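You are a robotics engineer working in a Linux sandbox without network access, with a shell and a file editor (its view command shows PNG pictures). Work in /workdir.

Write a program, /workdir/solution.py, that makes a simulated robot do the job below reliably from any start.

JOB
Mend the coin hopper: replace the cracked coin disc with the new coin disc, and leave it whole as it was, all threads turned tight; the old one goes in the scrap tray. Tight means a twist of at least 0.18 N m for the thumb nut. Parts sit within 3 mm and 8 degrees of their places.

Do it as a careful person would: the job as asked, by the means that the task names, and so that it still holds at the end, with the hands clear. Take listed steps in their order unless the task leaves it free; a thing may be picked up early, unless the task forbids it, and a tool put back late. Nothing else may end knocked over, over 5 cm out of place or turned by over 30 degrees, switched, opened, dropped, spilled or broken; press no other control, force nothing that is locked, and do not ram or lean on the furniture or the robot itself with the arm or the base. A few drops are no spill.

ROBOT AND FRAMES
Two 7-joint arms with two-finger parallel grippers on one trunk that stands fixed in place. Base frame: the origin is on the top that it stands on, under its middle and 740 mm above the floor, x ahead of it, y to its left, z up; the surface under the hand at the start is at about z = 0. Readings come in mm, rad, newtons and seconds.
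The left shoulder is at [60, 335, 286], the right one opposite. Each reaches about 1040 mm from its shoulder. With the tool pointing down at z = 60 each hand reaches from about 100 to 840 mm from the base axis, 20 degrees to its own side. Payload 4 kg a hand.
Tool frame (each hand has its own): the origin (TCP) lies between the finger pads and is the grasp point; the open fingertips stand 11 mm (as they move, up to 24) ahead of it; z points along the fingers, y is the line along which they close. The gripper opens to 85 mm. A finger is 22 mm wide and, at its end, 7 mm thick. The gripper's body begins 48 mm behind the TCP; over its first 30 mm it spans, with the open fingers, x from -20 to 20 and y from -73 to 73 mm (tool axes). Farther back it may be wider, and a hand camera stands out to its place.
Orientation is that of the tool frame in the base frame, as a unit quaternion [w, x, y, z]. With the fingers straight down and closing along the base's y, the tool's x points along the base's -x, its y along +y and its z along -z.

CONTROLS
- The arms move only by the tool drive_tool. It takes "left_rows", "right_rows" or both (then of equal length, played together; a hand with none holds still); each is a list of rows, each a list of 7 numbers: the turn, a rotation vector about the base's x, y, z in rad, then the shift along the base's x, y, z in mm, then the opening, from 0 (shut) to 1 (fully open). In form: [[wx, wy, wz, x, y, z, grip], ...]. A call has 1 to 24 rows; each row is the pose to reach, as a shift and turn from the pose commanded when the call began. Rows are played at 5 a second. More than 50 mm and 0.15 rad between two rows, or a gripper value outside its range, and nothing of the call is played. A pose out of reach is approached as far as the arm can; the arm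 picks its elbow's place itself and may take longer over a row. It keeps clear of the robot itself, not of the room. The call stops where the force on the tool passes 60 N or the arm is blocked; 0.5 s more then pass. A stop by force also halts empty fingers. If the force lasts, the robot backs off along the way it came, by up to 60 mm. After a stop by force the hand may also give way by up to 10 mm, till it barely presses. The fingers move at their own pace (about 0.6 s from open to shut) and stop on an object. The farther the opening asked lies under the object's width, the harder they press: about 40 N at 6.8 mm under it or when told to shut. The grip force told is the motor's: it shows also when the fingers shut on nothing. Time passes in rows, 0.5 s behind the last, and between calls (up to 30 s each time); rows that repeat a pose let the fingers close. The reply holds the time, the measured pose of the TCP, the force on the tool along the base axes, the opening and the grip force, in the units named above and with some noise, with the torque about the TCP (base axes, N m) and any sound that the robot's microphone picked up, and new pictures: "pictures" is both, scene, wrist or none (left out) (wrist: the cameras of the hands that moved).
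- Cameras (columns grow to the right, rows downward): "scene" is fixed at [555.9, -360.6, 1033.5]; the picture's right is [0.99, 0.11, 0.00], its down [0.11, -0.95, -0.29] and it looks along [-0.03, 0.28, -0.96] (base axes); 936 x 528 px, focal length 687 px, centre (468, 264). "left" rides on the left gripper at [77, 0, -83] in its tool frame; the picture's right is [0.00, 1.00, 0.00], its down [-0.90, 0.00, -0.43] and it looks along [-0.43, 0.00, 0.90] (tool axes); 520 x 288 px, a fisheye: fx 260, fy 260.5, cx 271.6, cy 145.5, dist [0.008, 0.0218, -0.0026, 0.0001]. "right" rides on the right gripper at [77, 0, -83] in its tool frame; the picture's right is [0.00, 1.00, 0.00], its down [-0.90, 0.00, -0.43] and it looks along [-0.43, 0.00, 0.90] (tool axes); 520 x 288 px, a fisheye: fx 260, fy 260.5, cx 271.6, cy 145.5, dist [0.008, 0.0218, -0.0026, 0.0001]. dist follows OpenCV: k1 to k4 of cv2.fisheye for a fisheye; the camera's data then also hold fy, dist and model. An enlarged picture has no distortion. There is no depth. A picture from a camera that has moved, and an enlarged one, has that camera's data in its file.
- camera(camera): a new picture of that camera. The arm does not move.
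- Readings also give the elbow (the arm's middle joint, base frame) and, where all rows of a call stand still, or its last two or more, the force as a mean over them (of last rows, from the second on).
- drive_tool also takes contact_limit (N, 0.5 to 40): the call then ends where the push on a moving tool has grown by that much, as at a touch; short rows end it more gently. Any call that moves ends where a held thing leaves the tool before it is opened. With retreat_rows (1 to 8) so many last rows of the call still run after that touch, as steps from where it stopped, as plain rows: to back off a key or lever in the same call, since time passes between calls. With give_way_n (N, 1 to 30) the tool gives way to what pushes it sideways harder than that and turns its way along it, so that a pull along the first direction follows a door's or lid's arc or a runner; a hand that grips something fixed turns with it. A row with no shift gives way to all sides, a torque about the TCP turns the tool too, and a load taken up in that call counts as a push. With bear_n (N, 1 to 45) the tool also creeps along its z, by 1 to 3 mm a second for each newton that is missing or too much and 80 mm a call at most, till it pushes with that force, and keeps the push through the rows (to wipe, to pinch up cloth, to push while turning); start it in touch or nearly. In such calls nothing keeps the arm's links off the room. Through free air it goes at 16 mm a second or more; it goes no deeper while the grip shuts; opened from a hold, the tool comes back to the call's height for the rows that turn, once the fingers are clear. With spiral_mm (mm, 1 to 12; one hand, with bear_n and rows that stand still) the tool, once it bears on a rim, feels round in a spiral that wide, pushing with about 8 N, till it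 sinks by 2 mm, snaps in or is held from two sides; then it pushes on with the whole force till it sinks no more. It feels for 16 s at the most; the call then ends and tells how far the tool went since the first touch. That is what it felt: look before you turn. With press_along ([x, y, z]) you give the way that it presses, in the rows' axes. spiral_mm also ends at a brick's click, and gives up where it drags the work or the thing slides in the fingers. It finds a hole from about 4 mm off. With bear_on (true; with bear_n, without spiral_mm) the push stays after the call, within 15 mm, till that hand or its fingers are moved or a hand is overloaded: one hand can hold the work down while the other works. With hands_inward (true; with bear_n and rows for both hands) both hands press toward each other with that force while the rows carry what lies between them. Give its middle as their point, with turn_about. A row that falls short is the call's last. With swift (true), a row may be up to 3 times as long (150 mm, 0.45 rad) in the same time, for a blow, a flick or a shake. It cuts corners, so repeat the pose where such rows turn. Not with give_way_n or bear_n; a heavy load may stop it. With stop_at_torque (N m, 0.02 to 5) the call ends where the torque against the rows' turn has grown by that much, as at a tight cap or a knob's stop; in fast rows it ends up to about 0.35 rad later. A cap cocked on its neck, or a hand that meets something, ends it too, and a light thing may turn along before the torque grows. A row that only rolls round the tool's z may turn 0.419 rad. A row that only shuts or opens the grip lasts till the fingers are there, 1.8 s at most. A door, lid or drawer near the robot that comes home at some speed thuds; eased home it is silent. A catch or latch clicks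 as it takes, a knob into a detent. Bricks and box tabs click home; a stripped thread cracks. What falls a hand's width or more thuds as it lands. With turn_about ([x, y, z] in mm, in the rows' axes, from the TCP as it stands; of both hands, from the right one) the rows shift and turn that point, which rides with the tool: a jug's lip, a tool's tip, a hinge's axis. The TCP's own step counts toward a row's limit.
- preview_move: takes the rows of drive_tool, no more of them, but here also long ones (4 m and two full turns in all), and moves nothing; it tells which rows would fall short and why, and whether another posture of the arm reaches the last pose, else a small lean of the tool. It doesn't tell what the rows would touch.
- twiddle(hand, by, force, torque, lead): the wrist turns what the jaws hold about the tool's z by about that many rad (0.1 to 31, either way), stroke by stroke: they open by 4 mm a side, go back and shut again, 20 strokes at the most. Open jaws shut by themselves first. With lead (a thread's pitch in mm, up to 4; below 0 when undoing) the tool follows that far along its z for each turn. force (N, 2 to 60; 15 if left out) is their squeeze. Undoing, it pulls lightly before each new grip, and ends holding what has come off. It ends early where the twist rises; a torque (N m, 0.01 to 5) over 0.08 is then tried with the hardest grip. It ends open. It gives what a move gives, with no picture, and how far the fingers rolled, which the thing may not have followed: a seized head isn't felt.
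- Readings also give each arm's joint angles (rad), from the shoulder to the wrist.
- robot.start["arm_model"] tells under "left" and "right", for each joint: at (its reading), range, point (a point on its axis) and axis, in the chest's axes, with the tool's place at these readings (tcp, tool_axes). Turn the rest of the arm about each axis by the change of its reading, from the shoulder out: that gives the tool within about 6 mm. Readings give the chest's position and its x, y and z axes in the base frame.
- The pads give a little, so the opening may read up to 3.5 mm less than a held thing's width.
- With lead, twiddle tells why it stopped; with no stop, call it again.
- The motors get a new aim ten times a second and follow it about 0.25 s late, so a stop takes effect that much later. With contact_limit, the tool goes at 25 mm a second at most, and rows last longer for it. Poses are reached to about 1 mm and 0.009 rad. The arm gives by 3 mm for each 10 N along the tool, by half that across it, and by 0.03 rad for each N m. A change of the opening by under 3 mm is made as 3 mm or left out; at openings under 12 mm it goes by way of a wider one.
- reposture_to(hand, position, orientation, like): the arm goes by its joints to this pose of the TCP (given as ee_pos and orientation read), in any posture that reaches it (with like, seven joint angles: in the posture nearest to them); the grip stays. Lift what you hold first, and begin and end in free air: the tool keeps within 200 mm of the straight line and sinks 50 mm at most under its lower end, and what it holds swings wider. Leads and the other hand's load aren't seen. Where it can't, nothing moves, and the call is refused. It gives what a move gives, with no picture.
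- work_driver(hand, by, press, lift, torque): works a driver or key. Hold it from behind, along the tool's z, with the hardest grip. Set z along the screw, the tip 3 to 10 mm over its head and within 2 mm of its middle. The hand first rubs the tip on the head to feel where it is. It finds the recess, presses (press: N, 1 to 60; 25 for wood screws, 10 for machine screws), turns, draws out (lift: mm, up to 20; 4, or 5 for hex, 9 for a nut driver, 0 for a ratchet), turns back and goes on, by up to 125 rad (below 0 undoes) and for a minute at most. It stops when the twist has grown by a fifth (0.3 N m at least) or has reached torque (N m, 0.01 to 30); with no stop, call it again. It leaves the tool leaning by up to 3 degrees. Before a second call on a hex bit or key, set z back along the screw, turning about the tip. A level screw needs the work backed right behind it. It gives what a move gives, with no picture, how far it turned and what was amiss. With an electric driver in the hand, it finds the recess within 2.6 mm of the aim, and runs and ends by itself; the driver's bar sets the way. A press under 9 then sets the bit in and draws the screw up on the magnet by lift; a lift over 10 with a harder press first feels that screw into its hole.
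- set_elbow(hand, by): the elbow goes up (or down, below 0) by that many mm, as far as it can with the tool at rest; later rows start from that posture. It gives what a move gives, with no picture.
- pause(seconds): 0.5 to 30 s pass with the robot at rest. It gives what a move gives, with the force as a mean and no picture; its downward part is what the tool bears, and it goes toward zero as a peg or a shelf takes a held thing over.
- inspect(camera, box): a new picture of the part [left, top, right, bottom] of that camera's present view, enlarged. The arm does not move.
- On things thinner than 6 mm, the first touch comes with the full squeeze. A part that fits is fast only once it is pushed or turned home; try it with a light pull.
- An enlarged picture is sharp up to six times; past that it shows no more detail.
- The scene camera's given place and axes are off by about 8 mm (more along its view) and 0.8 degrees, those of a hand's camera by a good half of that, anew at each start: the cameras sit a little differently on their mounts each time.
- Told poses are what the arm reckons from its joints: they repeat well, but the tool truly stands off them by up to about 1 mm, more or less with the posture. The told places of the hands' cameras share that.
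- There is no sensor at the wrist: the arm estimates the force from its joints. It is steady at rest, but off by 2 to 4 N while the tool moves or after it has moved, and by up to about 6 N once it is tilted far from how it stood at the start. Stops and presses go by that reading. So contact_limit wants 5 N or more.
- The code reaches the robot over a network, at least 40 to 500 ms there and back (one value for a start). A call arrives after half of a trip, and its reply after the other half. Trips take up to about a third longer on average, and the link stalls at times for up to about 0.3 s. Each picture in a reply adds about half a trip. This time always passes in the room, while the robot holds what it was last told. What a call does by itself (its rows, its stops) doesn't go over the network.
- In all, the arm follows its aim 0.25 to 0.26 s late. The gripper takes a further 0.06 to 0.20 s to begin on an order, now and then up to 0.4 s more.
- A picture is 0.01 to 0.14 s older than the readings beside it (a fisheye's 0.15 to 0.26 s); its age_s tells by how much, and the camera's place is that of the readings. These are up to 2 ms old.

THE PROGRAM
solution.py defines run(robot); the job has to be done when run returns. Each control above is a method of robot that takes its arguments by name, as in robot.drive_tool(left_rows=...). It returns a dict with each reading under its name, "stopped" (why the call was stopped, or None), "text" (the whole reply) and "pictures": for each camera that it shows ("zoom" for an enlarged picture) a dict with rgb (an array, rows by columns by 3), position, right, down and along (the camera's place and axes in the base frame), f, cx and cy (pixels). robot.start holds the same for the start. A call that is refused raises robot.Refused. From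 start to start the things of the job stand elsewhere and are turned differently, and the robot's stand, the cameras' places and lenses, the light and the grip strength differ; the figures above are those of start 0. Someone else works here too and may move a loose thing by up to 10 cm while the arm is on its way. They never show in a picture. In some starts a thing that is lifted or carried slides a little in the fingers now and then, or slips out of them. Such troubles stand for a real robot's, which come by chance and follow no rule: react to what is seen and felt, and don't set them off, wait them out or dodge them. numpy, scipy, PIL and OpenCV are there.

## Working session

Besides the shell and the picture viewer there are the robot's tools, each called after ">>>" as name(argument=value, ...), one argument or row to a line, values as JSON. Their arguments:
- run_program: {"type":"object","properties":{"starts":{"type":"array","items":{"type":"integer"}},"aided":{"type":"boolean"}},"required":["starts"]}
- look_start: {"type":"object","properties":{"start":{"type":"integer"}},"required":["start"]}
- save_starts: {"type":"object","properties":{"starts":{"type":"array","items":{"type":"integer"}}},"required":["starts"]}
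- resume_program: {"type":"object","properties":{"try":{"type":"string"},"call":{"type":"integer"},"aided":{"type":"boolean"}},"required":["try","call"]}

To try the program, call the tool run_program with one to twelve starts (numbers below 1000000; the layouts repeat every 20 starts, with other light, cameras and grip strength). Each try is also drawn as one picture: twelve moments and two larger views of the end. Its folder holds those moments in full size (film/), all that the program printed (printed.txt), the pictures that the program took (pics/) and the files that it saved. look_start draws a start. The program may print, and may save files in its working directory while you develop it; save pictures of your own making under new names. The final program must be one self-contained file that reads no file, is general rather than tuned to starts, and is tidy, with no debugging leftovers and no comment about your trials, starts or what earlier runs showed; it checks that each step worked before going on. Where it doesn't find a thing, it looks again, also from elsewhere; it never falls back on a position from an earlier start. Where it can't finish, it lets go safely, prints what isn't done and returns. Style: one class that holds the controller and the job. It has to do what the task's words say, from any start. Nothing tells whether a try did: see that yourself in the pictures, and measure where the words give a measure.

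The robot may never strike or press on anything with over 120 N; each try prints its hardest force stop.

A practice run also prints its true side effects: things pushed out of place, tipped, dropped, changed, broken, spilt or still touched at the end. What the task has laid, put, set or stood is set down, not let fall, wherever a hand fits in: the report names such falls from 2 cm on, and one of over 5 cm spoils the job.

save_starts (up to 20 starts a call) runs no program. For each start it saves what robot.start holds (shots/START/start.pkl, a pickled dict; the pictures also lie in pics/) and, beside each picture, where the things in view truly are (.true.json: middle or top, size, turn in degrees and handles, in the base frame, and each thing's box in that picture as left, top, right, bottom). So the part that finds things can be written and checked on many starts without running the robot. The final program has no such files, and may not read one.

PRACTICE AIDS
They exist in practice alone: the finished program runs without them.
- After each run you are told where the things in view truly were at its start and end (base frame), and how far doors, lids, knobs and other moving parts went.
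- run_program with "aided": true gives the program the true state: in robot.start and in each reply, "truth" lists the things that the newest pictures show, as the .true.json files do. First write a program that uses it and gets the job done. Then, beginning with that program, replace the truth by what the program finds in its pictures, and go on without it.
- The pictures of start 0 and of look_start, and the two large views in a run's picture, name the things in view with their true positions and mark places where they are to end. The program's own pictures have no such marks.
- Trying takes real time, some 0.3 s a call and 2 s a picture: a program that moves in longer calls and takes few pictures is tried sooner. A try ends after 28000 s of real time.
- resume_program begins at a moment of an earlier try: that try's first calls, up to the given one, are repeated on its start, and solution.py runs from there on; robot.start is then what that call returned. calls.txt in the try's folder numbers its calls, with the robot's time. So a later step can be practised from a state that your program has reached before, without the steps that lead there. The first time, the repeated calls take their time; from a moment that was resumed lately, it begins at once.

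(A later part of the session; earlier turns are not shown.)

View /workdir/v.png

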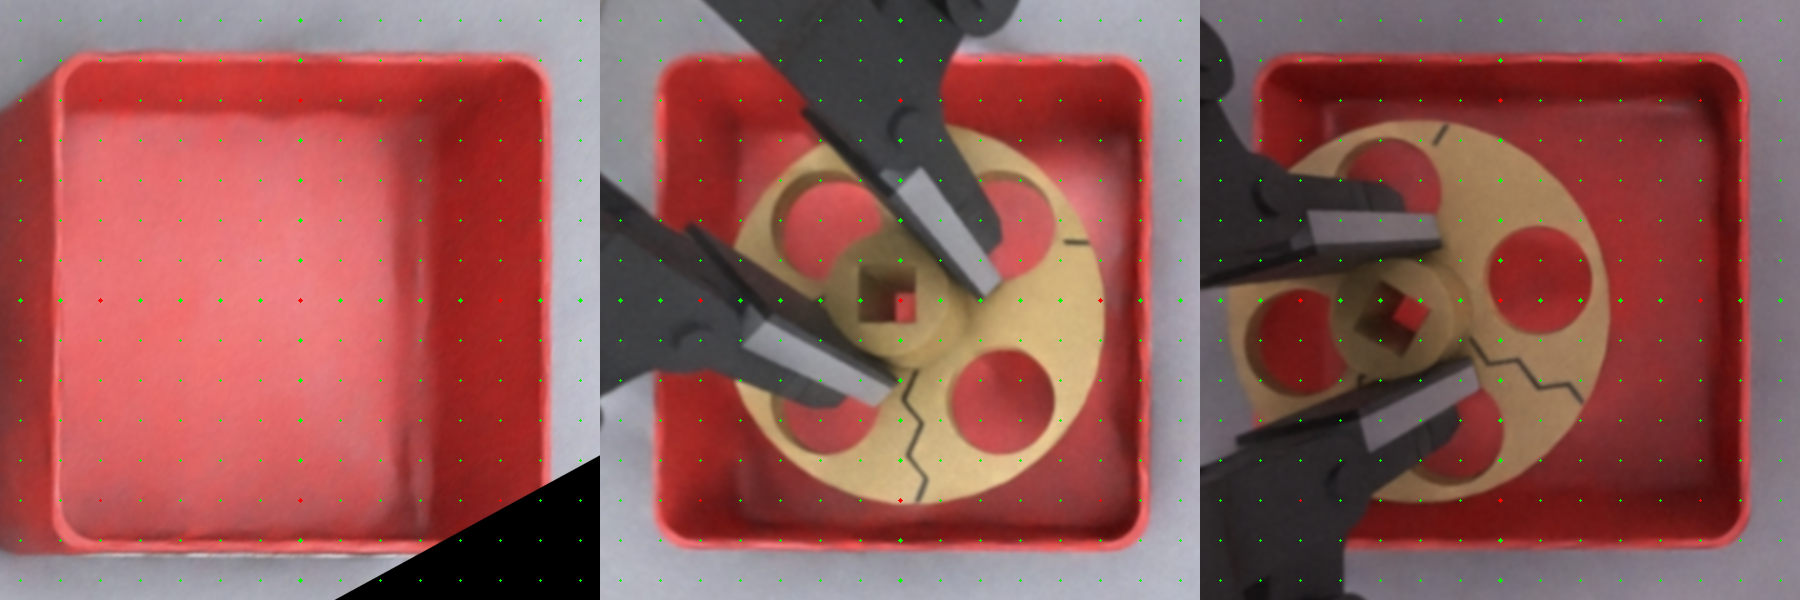

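```bash
cd /workdir && wc -l src/*.py dev/*.py && cat src/00_head.py src/10_geometry.py src/20_shapes.py
```

```text
    41 src/00_head.py
    94 src/10_geometry.py
   171 src/20_shapes.py
   201 src/30_vision.py
   125 src/40_arm.py
   866 src/50_job.py
    27 dev/dims.py
    30 dev/dl.py
   167 dev/mock.py
    11 dev/mont.py
    12 dev/ov.py
    20 dev/t1.py
    13 dev/t10.py
    22 dev/t2.py
    35 dev/t3.py
    18 dev/t4.py
    27 dev/t5.py
    21 dev/t6.py
    19 dev/t7.py
    18 dev/t8.py
    22 dev/t9.py
    64 dev/tail.py
    85 dev/xlib.py
  2109 total
"""Mend the coin hopper: replace its cracked coin disc and put it together again.

Things are found by fitting models of their edges to pictures. One arm does all work on the
hopper, after calibrating its hand camera there; the other is parked, and helps only with a disc
or tray that the first can't reach. Lengths are in mm, angles in rad and poses are 4x4 matrices.

A step that goes amiss raises InterruptedError and is tried again once the hand is free and every
part is accounted for. RuntimeError ends the job.
"""
import math
from types import SimpleNamespace as Record

import cv2
import numpy as np
from numpy.linalg import inv, norm
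from scipy.optimize import least_squares
from scipy.spatial.transform import Rotation

TURN = 2 * math.pi
UP = np.array([0.0, 0.0, 1.0])
ORIGIN = np.eye(4)

# The hopper's x runs through both studs, its y towards the leaflet and the wall behind it.
STUD = 88
SEAT = {"disc": 46, "stirrer": 65, "cap": 80, "bowl": 54, "nut": 58}
PIN_TOP, STUD_TOP, TRAY_FLOOR = 92, 70, 4
PITCH, THREAD_TURNS, TIGHT = 1.0, 6, 0.18
BENCH = np.array([[-630, -380], [630, 450]])
PAGE_LEAN = math.radians(60)

# The arms.
SHOULDER = {"left": (60, 335, 286), "right": (60, -335, 286)}
UPPER_ARM, FOREARM, HAND = 421, 314, 310
FINGERTIP, FULL_OPENING = 24, 85
DOWN = np.diag([1.0, -1.0, -1.0, 1.0])
HOVER = 45
TILTS = np.radians([0, 12, -12, 22, -22, 31, -31, 40, -40])

# How far a fit may shift and turn a thing: lying on a level top, or seen with a rough camera.
LYING = (4, 4, 0.001, 1e-5, 1e-5, 0.1)
LOOSE = (4, 4, 4, 0.02, 0.02, 0.1)


# ---------------------------------------------------------------- geometry

def frame(position=(0, 0, 0), yaw=0.0):
    """A 4x4 pose, turned about z."""
    return motion([*position, 0, 0, yaw])


def motion(step):
    """A 4x4 pose from a shift and a rotation vector."""
    pose = np.eye(4)
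    pose[:3, 3] = step[:3]
    pose[:3, :3] = Rotation.from_rotvec(step[3:]).as_matrix()
    return pose


def carry(pose, points):
    return np.asarray(points, float) @ pose[:3, :3].T + pose[:3, 3]


def shifted(pose, shift):
    return frame(shift) @ pose


def raised(pose, height):
    return shifted(pose, (0, 0, height))


def turn_between(start, end):
    return Rotation.from_matrix(end[:3, :3] @ start[:3, :3].T).as_rotvec()


def gap(first, second):
    return norm(first[:3, 3] - second[:3, 3])


def yaw_of(pose):
    return math.atan2(pose[1, 0] - pose[0, 1], pose[0, 0] + pose[1, 1])


def lean_of(pose):
    return math.acos(np.clip(pose[2, 2], -1, 1))


def wrap(angle, period=TURN):
    return (angle + period / 2) % period - period / 2


def unit(vectors):
    return vectors / (norm(vectors, axis=-1, keepdims=True) + 1e-9)


def grid(reach, step):
    """Level offsets on a square grid, up to a radius."""
    line = np.arange(-(reach // step), reach // step + 1) * step
    points = np.stack(np.meshgrid(line, line, [0.0]), -1).reshape(-1, 3)
    return points[norm(points, axis=1) <= reach + step / 2]


def block(pose, low, high, round_by=0.0):
    """A box with rounded edges; with no width it is a rod or a ball."""
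    low, high = np.array(low, float), np.array(high, float)
    return Record(inverse=inv(pose @ frame((low + high) / 2)), half=(high - low) / 2,
                  radius=round_by, drum=False)


def drum(pose, radius, low, high):
    """A cylinder along the z of a pose."""
    return Record(inverse=inv(pose @ frame((0, 0, (low + high) / 2))),
                  half=np.array([radius, (high - low) / 2]), radius=0.0, drum=True)


def rod(start, end, radius):
    along = np.subtract(end, start)
    swing = unit(np.cross(UP, along)) * math.acos(unit(along)[2])
    return block(motion([*start, *swing]), (0, 0, 0), (0, 0, norm(along)), radius)


def distance(solids, points):
    """Signed distance from points to the nearest of the solids."""
    least = np.full(points.shape[:-1], 1e3)
    for solid in solids:
        local = np.abs(carry(solid.inverse, points))
        if solid.drum:
            local = np.stack([np.hypot(local[..., 0], local[..., 1]), local[..., 2]], -1)
        over = local - solid.half
        away = norm(np.maximum(over, 0), axis=-1) + np.minimum(over.max(-1), 0)
        least = np.minimum(least, away - solid.radius)
    return least


def placed(solid, pose):
    return Record(**{**vars(solid), "inverse": solid.inverse @ inv(pose)})


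# ---------------------------------------------------------------- shapes
# An edge is a row: a point, its tangent, and the way that its wall faces if it is the foot of
# a wall, which shows from that side only. A part's origin is the middle of its underside.

def ring(radius, height, centre=(0, 0), wall=0, spacing=1.5):
    angles = np.linspace(0, TURN, max(24, int(TURN * radius / spacing)), endpoint=False)
    out = np.column_stack([np.cos(angles), np.sin(angles), 0 * angles])
    return np.hstack([out * radius + [*centre, height], np.cross(UP, out), out * wall])


def line(start, end, wall=0, spacing=1.5):
    along = np.subtract(end, start)
    count = max(3, int(norm(along) / spacing))
    points = start + along * (np.arange(count)[:, None] + 1) / (count + 1)
    rest = np.r_[unit(along), np.cross(unit(along), UP) * wall]
    return np.hstack([points, np.tile(rest, (count, 1))])


def square(half, height, part=1.0, **style):
    side = line((half, -half * part, height), (half, half * part, height), **style)
    return repeated(side, 4)


def repeated(edges, times):
    """Edges copied round the z axis."""
    turns = [frame(yaw=TURN * k / times)[:3, :3] for k in range(times)]
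    return np.vstack([(edges.reshape(-1, 3) @ turn.T).reshape(-1, 9) for turn in turns])


def moved(edges, shift):
    return edges + np.r_[shift, np.zeros(6)]


def mirrored(edges):
    return np.vstack([edges, edges * np.tile([1, -1, 1], 3)])


def nut_shape():
    return Record(edges=np.vstack([ring(13.07, 17, spacing=1), ring(3.25, 17, spacing=0.6)]),
                  solids=[drum(ORIGIN, 13, 0, 17)], colour="yellow", period=0,
                  radius=14, height=17, step=1.5, tint=0.2)


def cap_shape():
    edges = [ring(11, 16, spacing=1), ring(8, 19, spacing=1), ring(11, 0, wall=1, spacing=1)]
    return Record(edges=np.vstack(edges), solids=[drum(ORIGIN, 11, 0, 16), drum(ORIGIN, 8, 0, 19)],
                  colour="yellow", period=0, radius=11, height=19, step=1.5, tint=0.2)


def stirrer_shape():
    blade = np.vstack([mirrored(line((13, 2.45, 11.3), (30, 2.45, 11.3), spacing=0.9)),
                       line((31, -2, 11.3), (31, 2, 11.3), spacing=0.5)])
    edges = [ring(12, 14, spacing=1), ring(12, 0, wall=1, spacing=1),
             square(5.58, 14, spacing=0.9), repeated(blade, 2)]
    solids = [drum(ORIGIN, 12, 0, 14), block(ORIGIN, (-31, -2.4, 2), (31, 2.4, 11.3))]
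    return Record(edges=np.vstack(edges), solids=solids, colour="red", period=TURN / 2,
                  radius=31, height=14, step=1.5, tint=0.15)


def disc_shape(colour):
    pocket = np.vstack([ring(11.9, 5, (19, 19)), ring(11.9, 0, (19, 19), wall=-1, spacing=3)])
    edges = [ring(41.5, 5, spacing=2), ring(41.5, 0, wall=1, spacing=4), repeated(pocket, 4),
             ring(12, 19), square(5.58, 19, spacing=0.9)]
    return Record(edges=np.vstack(edges), solids=[drum(ORIGIN, 12, 0, 19)], colour=colour,
                  period=TURN / 4, radius=42, height=19, step=2.5, tint=0.25)


def bowl_shape():
    ear = [mirrored(line((32, 48.95, 3.5), (99, 12.75, 3.5), spacing=2)),
           line((102, -8, 3.5), (102, 8, 3.5)), line((-28, 50.3, 3.5), (28, 50.3, 3.5), spacing=3),
           ring(4.3, 3.5, (88, 0), spacing=1)]
    edges = [ring(50.42, 54, spacing=3), ring(46.85, 54, spacing=3), repeated(np.vstack(ear), 2)]
    wall = [block(frame(yaw=yaw), (44, -12.5, 6), (48.5, 12.5, 53))
            for yaw in np.arange(12) * TURN / 12]
    return Record(edges=np.vstack(edges), solids=wall, colour="blue", period=TURN / 2,
                  radius=103, height=54, step=3, tint=0.3)


def hopper_shape():
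    """The whole hopper, as it looks with bowl and nuts on."""
    bowl, nut = bowl_shape(), nut_shape()
    nuts = repeated(moved(nut.edges[::2], (STUD, 0, SEAT["nut"])), 2)
    edges = [moved(bowl.edges, (0, 0, SEAT["bowl"])), nuts,
             moved(cap_shape().edges[::2], (0, 0, SEAT["cap"]))]
    solids = [placed(solid, frame((0, 0, SEAT["bowl"]))) for solid in bowl.solids] \
        + [drum(frame((x, 0, SEAT["nut"])), 13, 0, 17) for x in (-STUD, STUD)]
    return Record(edges=np.vstack(edges), solids=solids, colour="blue", period=TURN / 2,
                  radius=110, height=108, step=3, tint=0.3)


def tray_shape():
    edges = [square(62.5, 34, 0.88, spacing=3), square(62.5, 0, 0.88, wall=1, spacing=3)]
    return Record(edges=np.vstack(edges), solids=[], colour="red", period=TURN / 4,
                  radius=88, height=35, step=3, tint=0.25)


def leaflet_shape():
    """The outline and ruling of the leaflet's page, which leans back from its front foot."""
    strokes = [((x, 0), (x, 304)) for x in (-210, 210)] \
        + [((x, 8), (x, 277)) for x in (-101, 0, 101)] \
        + [((-210, y), (210, y)) for y in (0, 304)] + [((-202, 143.5), (202, 143.5))] \
        + [((113, y), (188, y)) for y in (50.5, 89.7)] \
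        + [((x, 50), (x, 90)) for x in (113.3, 188.3)] \
        + [((-101, 218), (0, 189)), ((0, 210), (101, 181.5)), ((101, 200.5), (202, 172))]
    edges = np.vstack([line((*a, 0), (*b, 0), spacing=9) for a, b in strokes])
    edges = carry(motion([0, 0, 0, PAGE_LEAN, 0, 0]), edges.reshape(-1, 3)).reshape(-1, 9)
    return Record(edges=edges, solids=[], colour=None, period=TURN, radius=260, height=265, step=5)


def make_things():
    """The things of the job.

    bulk is the room that one takes. The rest tells how it is gripped: the height of the
    fingertips over its underside, the jaws' opening round it and on it, and their turns about it.
    """
    all_round = np.arange(24) * TURN / 24

    def thing(name, kind, shape, bulk, tips=0, opening=0, width=0, spins=all_round, aside=0):
        return Record(name=name, kind=kind, shape=shape, bulk=bulk, tips=tips, opening=opening,
                      width=width, spins=spins, aside=aside, pose=None, seat=None, seated=False,
                      seen_by=None)

    def nut(name):
        return thing(name, "nut", nut_shape(), [drum(ORIGIN, 14, 0, 17)], 9.5, 35, 27)

    def disc(name, colour):
        bulk = [drum(ORIGIN, 42, 0, 5), drum(ORIGIN, 12, 0, 19)]
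        return thing(name, "disc", disc_shape(colour), bulk, 7.5, 36, 24)

    stirrer = stirrer_shape()
    page = motion([0, 0, 0, PAGE_LEAN, 0, 0])
    return Record(
        hopper=thing("hopper", "hopper", hopper_shape(),
                     [block(ORIGIN, (-108, -58, 0), (108, 58, 55)),
                      block(ORIGIN, (-125, -70, 0), (125, 70, 25)),
                      drum(ORIGIN, 7, 0, PIN_TOP)]
                     + [drum(frame((x, 0, 0)), 3, 0, STUD_TOP) for x in (-STUD, STUD)]),
        leaflet=thing("leaflet", "leaflet", leaflet_shape(),
                      [block(page, (-212, 0, -4), (212, 307, 2)),
                       block(ORIGIN, (-212, 0, 0), (212, 195, 3))]),
        tray=thing("scrap tray", "tray", tray_shape(),
                   [block(frame(yaw=yaw), (59, -63, 0), (63, 63, 35))
                    for yaw in np.arange(4) * TURN / 4]),
        new=disc("new coin disc", "white"), old=disc("cracked coin disc", "tan"),
        stirrer=thing("stirrer", "stirrer", stirrer, stirrer.solids, 3, 36, 24, (0, TURN / 2)),
        cap=thing("spindle cap", "cap", cap_shape(), [drum(ORIGIN, 11, 0, 19)], 3, 35, 22),
        bowl=thing("bowl", "bowl", bowl_shape(),
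                   [drum(ORIGIN, 51, 0, 54), block(ORIGIN, (-102, -16, 0), (102, 16, 4)),
                    block(ORIGIN, (-72, -40, 0), (72, 40, 4))], 37, 22, 5, (0, TURN / 2), 48.6),
        first_nut=nut("first thumb nut"), second_nut=nut("second thumb nut"))


def grip_on(part, spin, tilt, side):
    """A tool pose in a part's axes; tilted, the pads' lower corners take the grip."""
    tips = part.tips + 11 * abs(math.sin(tilt))
    return frame((0, 0, tips), spin) @ DOWN @ frame((9.5 * math.sin(tilt), side * part.aside, 0)) \
        @ motion([0, 0, 0, 0, tilt, 0]) @ frame((0, 0, -FINGERTIP))


def outline(part):
    """Points round a part, in its own axes."""
    if part.kind == "bowl":
        ears = [(x, y, 0) for x in (-102, 102) for y in (-11, 11)] \
            + [(x, y, 0) for x in (-66, 66) for y in (-31, 0, 31)]
        return np.vstack([ring(51, 0, spacing=20)[::2, :3], ring(51, 54, spacing=20)[::2, :3], ears])
    if part.kind == "stirrer":
        return np.vstack([ring(12, 0)[::6, :3], [(x, 0, 2) for x in (-31, -20, 20, 31)]])
    points = ring(part.shape.radius, 0, spacing=20)[::2, :3]
    return np.vstack([points, points[::2] / 2, [(0, 0, 0)]])
```

```bash
cd /workdir && cat src/30_vision.py
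```

```text
# ---------------------------------------------------------------- pictures

def make_view(picture, correction=np.eye(4)):
    """A picture with its camera; the correction is the camera's true pose in the told one."""
    told = np.eye(4)
    told[:3, :3] = Rotation.from_matrix(
        np.column_stack([picture[axis] for axis in ("right", "down", "along")])).as_matrix()
    told[:3, 3] = picture["position"]
    return Record(rgb=cv2.GaussianBlur(np.float32(picture["rgb"]), (0, 0), 0.7), told=told,
                  pose=told @ correction, dist=picture.get("dist"), hidden=[],
                  focal=np.array([picture["f"], picture.get("fy", picture["f"])]),
                  centre=np.array([picture["cx"], picture["cy"]]) - 0.5)


def project(view, points, camera=None):
    local = carry(inv(view.pose if camera is None else camera), points)
    if view.dist is None:
        flat = local[..., :2] / np.maximum(local[..., 2:], 1e-3)
    else:
        angle = np.arctan2(norm(local[..., :2], axis=-1, keepdims=True), local[..., 2:])
        flat = unit(local[..., :2]) * angle * np.polyval([*view.dist[::-1], 1], angle ** 2)
    return flat * view.focal + view.centre


def inside(view, pixels, margin=2):
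    size = np.array(view.rgb.shape[1::-1])
    return ((pixels >= margin) & (pixels <= size - 1 - margin)).all(-1)


def sample(image, pixels):
    """Interpolated values at an array (rows, columns, 2) of pixels; zero outside the image."""
    return cv2.remap(image, np.float32(np.clip(pixels, -9, 9999)), None, cv2.INTER_LINEAR)


def pixels_per_mm(view, point):
    return view.focal[0] / norm(point - view.pose[:3, 3])


def visible_edges(view, shape, pose):
    """The rows of a shape's edges that face the camera and that nothing covers."""
    points = carry(pose, shape.edges[:, :3])
    towards = unit(view.pose[:3, 3] - points)
    facing = ((shape.edges[:, 6:] @ pose[:3, :3].T) * towards).sum(1) >= 0
    rays = points[:, None] + towards[:, None] * np.geomspace(1.5, 110, 40)[:, None]
    depths = np.minimum(np.arange(30, 190, 3), norm(points - view.pose[:3, 3], axis=1)[:, None] - 1.5)
    clear = (distance(shape.solids, carry(inv(pose), rays)).min(1) > -0.2) \
        & (distance(view.hidden, view.pose[:3, 3] - towards[:, None] * depths[..., None]).min(1) > 0.5)
    return shape.edges[facing & clear]


def edge_normals(view, edges, pose):
    """Where edges fall in the picture, and the directions across them there."""
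    pixels = project(view, carry(pose, edges[:, :3]))
    along = unit(project(view, carry(pose, edges[:, :3] + 0.2 * edges[:, 3:6])) - pixels)
    return pixels, np.column_stack([-along[:, 1], along[:, 0]])


def edge_field(view, blur):
    """Edge directions as complex numbers of the doubled angle, alike for weak and strong edges."""
    rgb = cv2.GaussianBlur(view.rgb, (0, 0), max(0.4, blur / 3))
    slope = (cv2.Sobel(rgb, -1, 1, 0) + 1j * cv2.Sobel(rgb, -1, 0, 1)) / 8
    power = (np.abs(slope) ** 2).sum(2)
    field = (slope ** 2).sum(2) / (power + 4 * np.median(power) + 6)
    return cv2.GaussianBlur(np.float32(np.dstack([field.real, field.imag])), (0, 0), blur)


def search(view, shape, poses, offsets, step, count=3, apart=0):
    """The poses, each tried at all offsets, at which a shape's edges lie best on the picture's."""
    if not len(offsets):
        return []
    centre = poses[0][:3, 3] + offsets.mean(0)
    field = edge_field(view, max(0.7, 0.45 * step * pixels_per_mm(view, centre)))
    scores = np.zeros((len(poses), len(offsets)))
    for row, pose in zip(scores, poses):
        middle = shifted(pose, offsets.mean(0))
        edges = visible_edges(view, shape, middle)
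        edges = edges[::len(edges) // 130 + 1]
        if len(edges) < 10:
            continue
        doubled = (edge_normals(view, edges, middle)[1] @ [1, 1j]) ** 2
        for first in range(0, len(offsets), 4000):
            points = carry(pose, edges[:, :3]) + offsets[first:first + 4000, None]
            values = sample(field, project(view, points))
            row[first:first + 4000] = (values[..., 0] @ doubled.real
                                       + values[..., 1] @ doubled.imag) / len(edges)
    best = []
    for _ in range(count):
        which, where = np.unravel_index(scores.argmax(), scores.shape)
        if scores[which, where] < 0 and best:
            break
        best.append(shifted(poses[which], offsets[where]))
        scores[:, norm(offsets - offsets[where], axis=1) < max(apart, 1.6 * step)] = -1
    return best


def find_edges(view, pixels, normals, reach):
    """How far along its normal the nearest clear edge lies from each pixel, and its strength."""
    steps = np.arange(-math.ceil(reach) - 2, math.ceil(reach) + 2.1, 0.5)
    line = pixels[:, None] + normals[:, None] * steps[:, None]
    aside = 1.5 * (normals @ [[0, 1], [-1, 0]])[:, None]
    left, middle, right = (sample(view.rgb, line + k * aside) for k in (-1, 0, 1))
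    colour = (left + middle + right) / 3
    slope = norm(colour[:, 2:] - colour[:, :-2], axis=2)
    slope = np.maximum(slope - 0.25 * norm(left - right, axis=2)[:, 1:-1], 0)
    before, here, after = slope[:, :-2], slope[:, 1:-1], slope[:, 2:]
    steps = steps[2:-2]
    merit = np.sqrt(here) * ((here >= before) & (here > after)) * np.exp(-(steps / reach) ** 2)
    index = np.arange(len(pixels)), merit.argmax(1)
    bend = before[index] - 2 * here[index] + after[index]
    fine = np.clip(0.25 * (before[index] - after[index]) / np.minimum(bend, -1e-6), -0.5, 0.5)
    return steps[index[1]] + fine, here[index] * (merit[index] > 0)


def fit(view, shape, pose, freedom, reach=2.5):
    """Pull a shape onto the picture's edges.

    freedom gives the spread allowed in each of the six ways that the shape may shift and turn.
    The result holds the pose and the share of the edges in view that the picture bears out.
    """
    freedom = np.array(freedom, float)
    scale = pixels_per_mm(view, pose[:3, 3])
    state = np.zeros(6)

    def posed(values):
        return pose @ motion(values * freedom)

    for width in reach * np.array([1, 1, 0.6, 0.4, 0.25, 0.15, 0.1, 0.1]):
        width = max(2.0, width * scale)
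        edges = visible_edges(view, shape, posed(state))
        pixels, normals = edge_normals(view, edges, posed(state))
        shown = inside(view, pixels, width + 3)
        if shown.sum() < 15:
            return Record(pose=pose, share=0.0, shown=0.0)
        edges, pixels, normals = edges[shown], pixels[shown], normals[shown]
        gap, strength = find_edges(view, pixels, normals, width)
        slopes = np.column_stack([
            ((project(view, carry(posed(state + nudge), edges[:, :3])) - pixels) * normals).sum(1)
            for nudge in np.eye(6) * 1e-3]) * 1e3
        change = np.zeros(6)
        for spread in (0.7, 0.4, 0.3):
            miss = (gap - slopes @ change) / (spread * width)
            weight = strength ** 2 / (strength ** 2 + 25) / (1 + miss ** 2) ** 2 / width ** 2
            change = np.linalg.solve(slopes.T @ (slopes * weight[:, None]) + np.eye(6),
                                     slopes.T @ (gap * weight) - state)
        state += change
    good = (np.abs(gap - slopes @ change) < max(0.8, 0.2 * scale)) & (strength > 2.0)
    return Record(pose=posed(state), share=good.mean(), shown=len(edges) / len(shape.edges),
                  points=edges[good, :3])


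def colour_mask(view, colour):
    """Where a wide picture has a colour, judged against the grey of the table."""
    hue, saturation, value = cv2.split(cv2.cvtColor(
        view.rgb / np.float32(np.median(view.rgb.reshape(-1, 3), axis=0) + 1), cv2.COLOR_RGB2HSV))
    if colour == "white":
        return np.float32((saturation < 0.25) & (value > 1.15))
    middle, spread, least = {"blue": (210, 30, 0.3), "yellow": (48, 18, 0.4),
                             "red": (0, 18, 0.35), "tan": (38, 22, 0.2)}[colour]
    return np.float32((np.abs(wrap(hue - middle, 360)) < spread) & (saturation > least))


def turned_copies(shape, pose, spread=TURN):
    """A pose turned about its upright, finely enough for a search, up to spread either way."""
    span = min(spread, shape.period / 2)
    count = math.ceil(span * min(shape.radius, 150) / shape.step / 1.4)
    return [pose @ frame(yaw=span * k / max(count, 1))
            for k in range(-count, count + (span < shape.period / 2 or not count))]


def coloured_places(view, shape, places):
    """Those places on the table at which a wide picture has a thing's colour."""
    size = 0.4 * shape.radius * pixels_per_mm(view, places.mean(0))
    amount = cv2.GaussianBlur(colour_mask(view, shape.colour), (0, 0), size)
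    pixels = project(view, places + UP * shape.height / 2)
    found = np.concatenate([sample(amount, some[None])[0]
                            for some in np.array_split(pixels, len(pixels) // 30000 + 1)])
    return places[found > shape.tint]


def solve_hand_eye(sightings, guess, shape):
    """The camera's true pose in its told one, and the pose of a thing seen from several sides.

    Each sighting is a told camera pose and the pose of the thing in that camera's axes.
    """
    middle = frame((0, 0, 0.75 * shape.height))
    lean_error = max(0.0015, 0.15 / shape.radius)

    def thing(values):
        return frame((*(guess[:2, 3] + values[6:8]), guess[2, 3]), yaw_of(guess) + values[8])

    def misses(values):
        rows = [values[:3] / 5, values[3:6] / 0.008]
        for told, relative in sightings:
            seen, wanted = told @ motion(values[:6]) @ relative @ middle, thing(values) @ middle
            rows += [(seen - wanted)[:3, 3] / 0.25, turn_between(wanted, seen) / lean_error]
        return np.concatenate(rows)

    result = least_squares(misses, np.zeros(9), x_scale=[1] * 3 + [0.01] * 3 + [1, 1, 0.01])
    return motion(result.x[:6]), thing(result.x), np.abs(result.fun[6:]).max()
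```

```bash
cd /workdir && cat src/40_arm.py
```

```text
# ---------------------------------------------------------------- the arm's build
# A hand's coordinates are the bearing and distance of the TCP from the shoulder, its height, the
# roll of the tool (zero with the hand camera outward) and the tool's lean about its x and y.

def poses_at(arm, coordinates):
    bearing, radius, height, roll = coordinates[:, :4].T
    poses = np.tile(ORIGIN, (len(coordinates), 1, 1))
    poses[:, :3, :3] = (Rotation.from_rotvec(np.outer(bearing + roll, UP))
                        * Rotation.from_rotvec(np.c_[coordinates[:, 4:], 0 * roll])).as_matrix()
    poses[:, :3, 3] = np.c_[arm.shoulder[0] + radius * np.cos(bearing),
                            arm.shoulder[1] + radius * np.sin(bearing), height]
    return poses @ DOWN


def coordinates_of(arm, poses):
    out = poses[:, :3, 3] - arm.shoulder
    bearing = np.arctan2(out[:, 1], out[:, 0])
    axes = poses @ DOWN
    yaw = np.arctan2(axes[:, 1, 0] - axes[:, 0, 1], axes[:, 0, 0] + axes[:, 1, 1])
    lean = (Rotation.from_rotvec(np.outer(-yaw, UP))
            * Rotation.from_matrix(axes[:, :3, :3])).as_rotvec()
    return np.c_[bearing, np.hypot(out[:, 0], out[:, 1]), poses[:, 2, 3], wrap(yaw - bearing),
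                 lean[:, :2]]


def upright_poses(arm, points, rolls):
    """Poses with the fingers straight down: every point at every roll."""
    coordinates = coordinates_of(arm, np.array([frame(point) @ DOWN for point in points]))
    coordinates = np.repeat(coordinates, len(rolls), axis=0)
    coordinates[:, 3] = np.tile(rolls, len(points))
    return poses_at(arm, coordinates)


def elbow_circle(arm, poses):
    """The wrist, and the circle on which the elbow may lie: its middle, upward and side radius."""
    wrist = poses[:, :3, 3] - HAND * poses[:, :3, 2]
    span = np.clip(norm(wrist - arm.shoulder, axis=1, keepdims=True), 150, UPPER_ARM + FOREARM - 1)
    axis = unit(wrist - arm.shoulder)
    along = (UPPER_ARM ** 2 - FOREARM ** 2 + span ** 2) / (2 * span)
    upward = unit(UP - axis * axis[:, 2:]) * np.sqrt(UPPER_ARM ** 2 - along ** 2)
    return wrist, arm.shoulder + axis * along, upward, np.cross(axis, upward)


def elbow_swing(arm):
    """By what angle the elbow has swung from the top of its circle, and the circle's radius."""
    _, middle, upward, sideways = elbow_circle(arm, arm.pose[None])
    out = arm.elbow - middle[0]
    return math.atan2(out @ sideways[0], out @ upward[0]), norm(upward)


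def reach_left(arm, poses):
    """How far poses lie within the reach of the arm with its elbow up; joint angles count as mm."""
    wrist, middle, upward, _ = elbow_circle(arm, poses)
    span = norm(wrist - arm.shoulder, axis=1)
    forearm, tool = unit(wrist - middle - upward), poses[:, :3, 2]
    hinge = unit(np.cross(forearm, tool))
    bend = np.arccos(np.clip((forearm * tool).sum(1), -1, 1))
    twist = (hinge * unit(np.cross(middle + upward - arm.shoulder, forearm))).sum(1)
    roll = np.arccos(np.clip(-(hinge * poses[:, :3, 1]).sum(1), -1, 1))
    bearing = np.abs(np.arctan2(*(wrist - arm.shoulder)[:, 1::-1].T))
    return np.min([span - 252, 730 - span, 200 * (2.0 - bend), 200 * (bend - 0.2),
                   200 * (twist - 0.3), 100 * (2.95 - roll), 200 * (2.4 - bearing)], axis=0)


def hand_balls(opening):
    """Balls that fill the hand, as rows of a middle in the tool's axes and a radius."""
    half, tip = opening / 2, fingertip(opening)
    sides = [(0, half + 3, tip - 9, 9), (0, half + 7, tip - 27, 12), (0, half + 17, tip - 47, 18),
             (0, 50, -58, 25), (55, 24, -152, 28)]
    middle = [(86, 0, -96, 23), (60, 0, -118, 18), (-38, 0, -110, 26), (0, 0, -85, 42)] \
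        + [(0, 0, z, 47) for z in (-130, -190, -250, -310)]
    return np.vstack([np.repeat(sides, 2, axis=0) * np.tile([[1, 1, 1, 1], [1, -1, 1, 1]], (5, 1)),
                      middle])


def fingertip(opening):
    return np.interp(opening, [36, 60, FULL_OPENING], [FINGERTIP, 20, 11])


def body_balls(arm, poses, opening, swings, load=()):
    """Balls that fill the hand, what it carries and the arm, with the elbow swung sideways."""
    local = np.vstack([hand_balls(opening), *[np.r_[point, 0] for point in load]])
    middles = [local[:, :3] @ poses[:, :3, :3].transpose(0, 2, 1) + poses[:, None, :3, 3]]
    wrist, middle, upward, sideways = elbow_circle(arm, poses)
    for swing in swings:
        elbow = middle + upward * math.cos(swing) + sideways * math.sin(swing)
        middles += [(elbow + (end - elbow) * share)[:, None]
                    for end, shares in ((wrist, (0, 0.25, 0.5, 0.75)), (arm.shoulder, (0.2, 0.4)))
                    for share in shares]
    return np.concatenate(middles, axis=1), np.r_[local[:, 3], [48] * 6 * len(swings)]


def finger_blocks(tool, width):
    """The fingers, as they cover things from the hand camera."""
    half, tip = width / 2, fingertip(width)
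    return [block(side, low, high) for side in (tool, tool @ frame(yaw=TURN / 2))
            for low, high in (((-11.5, half, tip - 38), (11.5, half + 8, tip + 0.5)),
                              ((-14, half + 3, -60), (14, half + 30, tip - 9)))]


def trunk_solids():
    """The camera mast between the arms, and the columns that the arms stand on."""
    return [drum(ORIGIN, 50, 0, 55), block(ORIGIN, (-115, -28, 50), (73, 28, 112)),
            rod((-20, 0, 110), (-200, 0, 930), 20), rod((-170, -90, 930), (-170, 90, 930), 70)] \
        + [rod((x, y, 0), (x, y, z), 50) for x, y, z in SHOULDER.values()]


def between(start, end, shares):
    """Poses on the straight way from one pose to another."""
    shift, turn = (end - start)[:3, 3], turn_between(start, end)
    turned = [motion([0, 0, 0, *turn * share]) @ start for share in shares]
    for pose, share in zip(turned, shares):
        pose[:3, 3] = start[:3, 3] + shift * share
    return turned


def leg_poses(arm, start, end):
    """Poses at a row's spacing on the way between two sets of hand coordinates."""
    change = np.abs(end - start)
    length = math.hypot(change[0] * max(start[1], end[1]), *change[1:3])
    turn = abs((end - start)[[0, 3]].sum()) + norm(change[4:])
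    count = math.ceil(max(length / 42, turn / 0.13, change[3] / 0.2))
    return poses_at(arm, np.linspace(start, end, max(count, 1) + 1)[1:])
```

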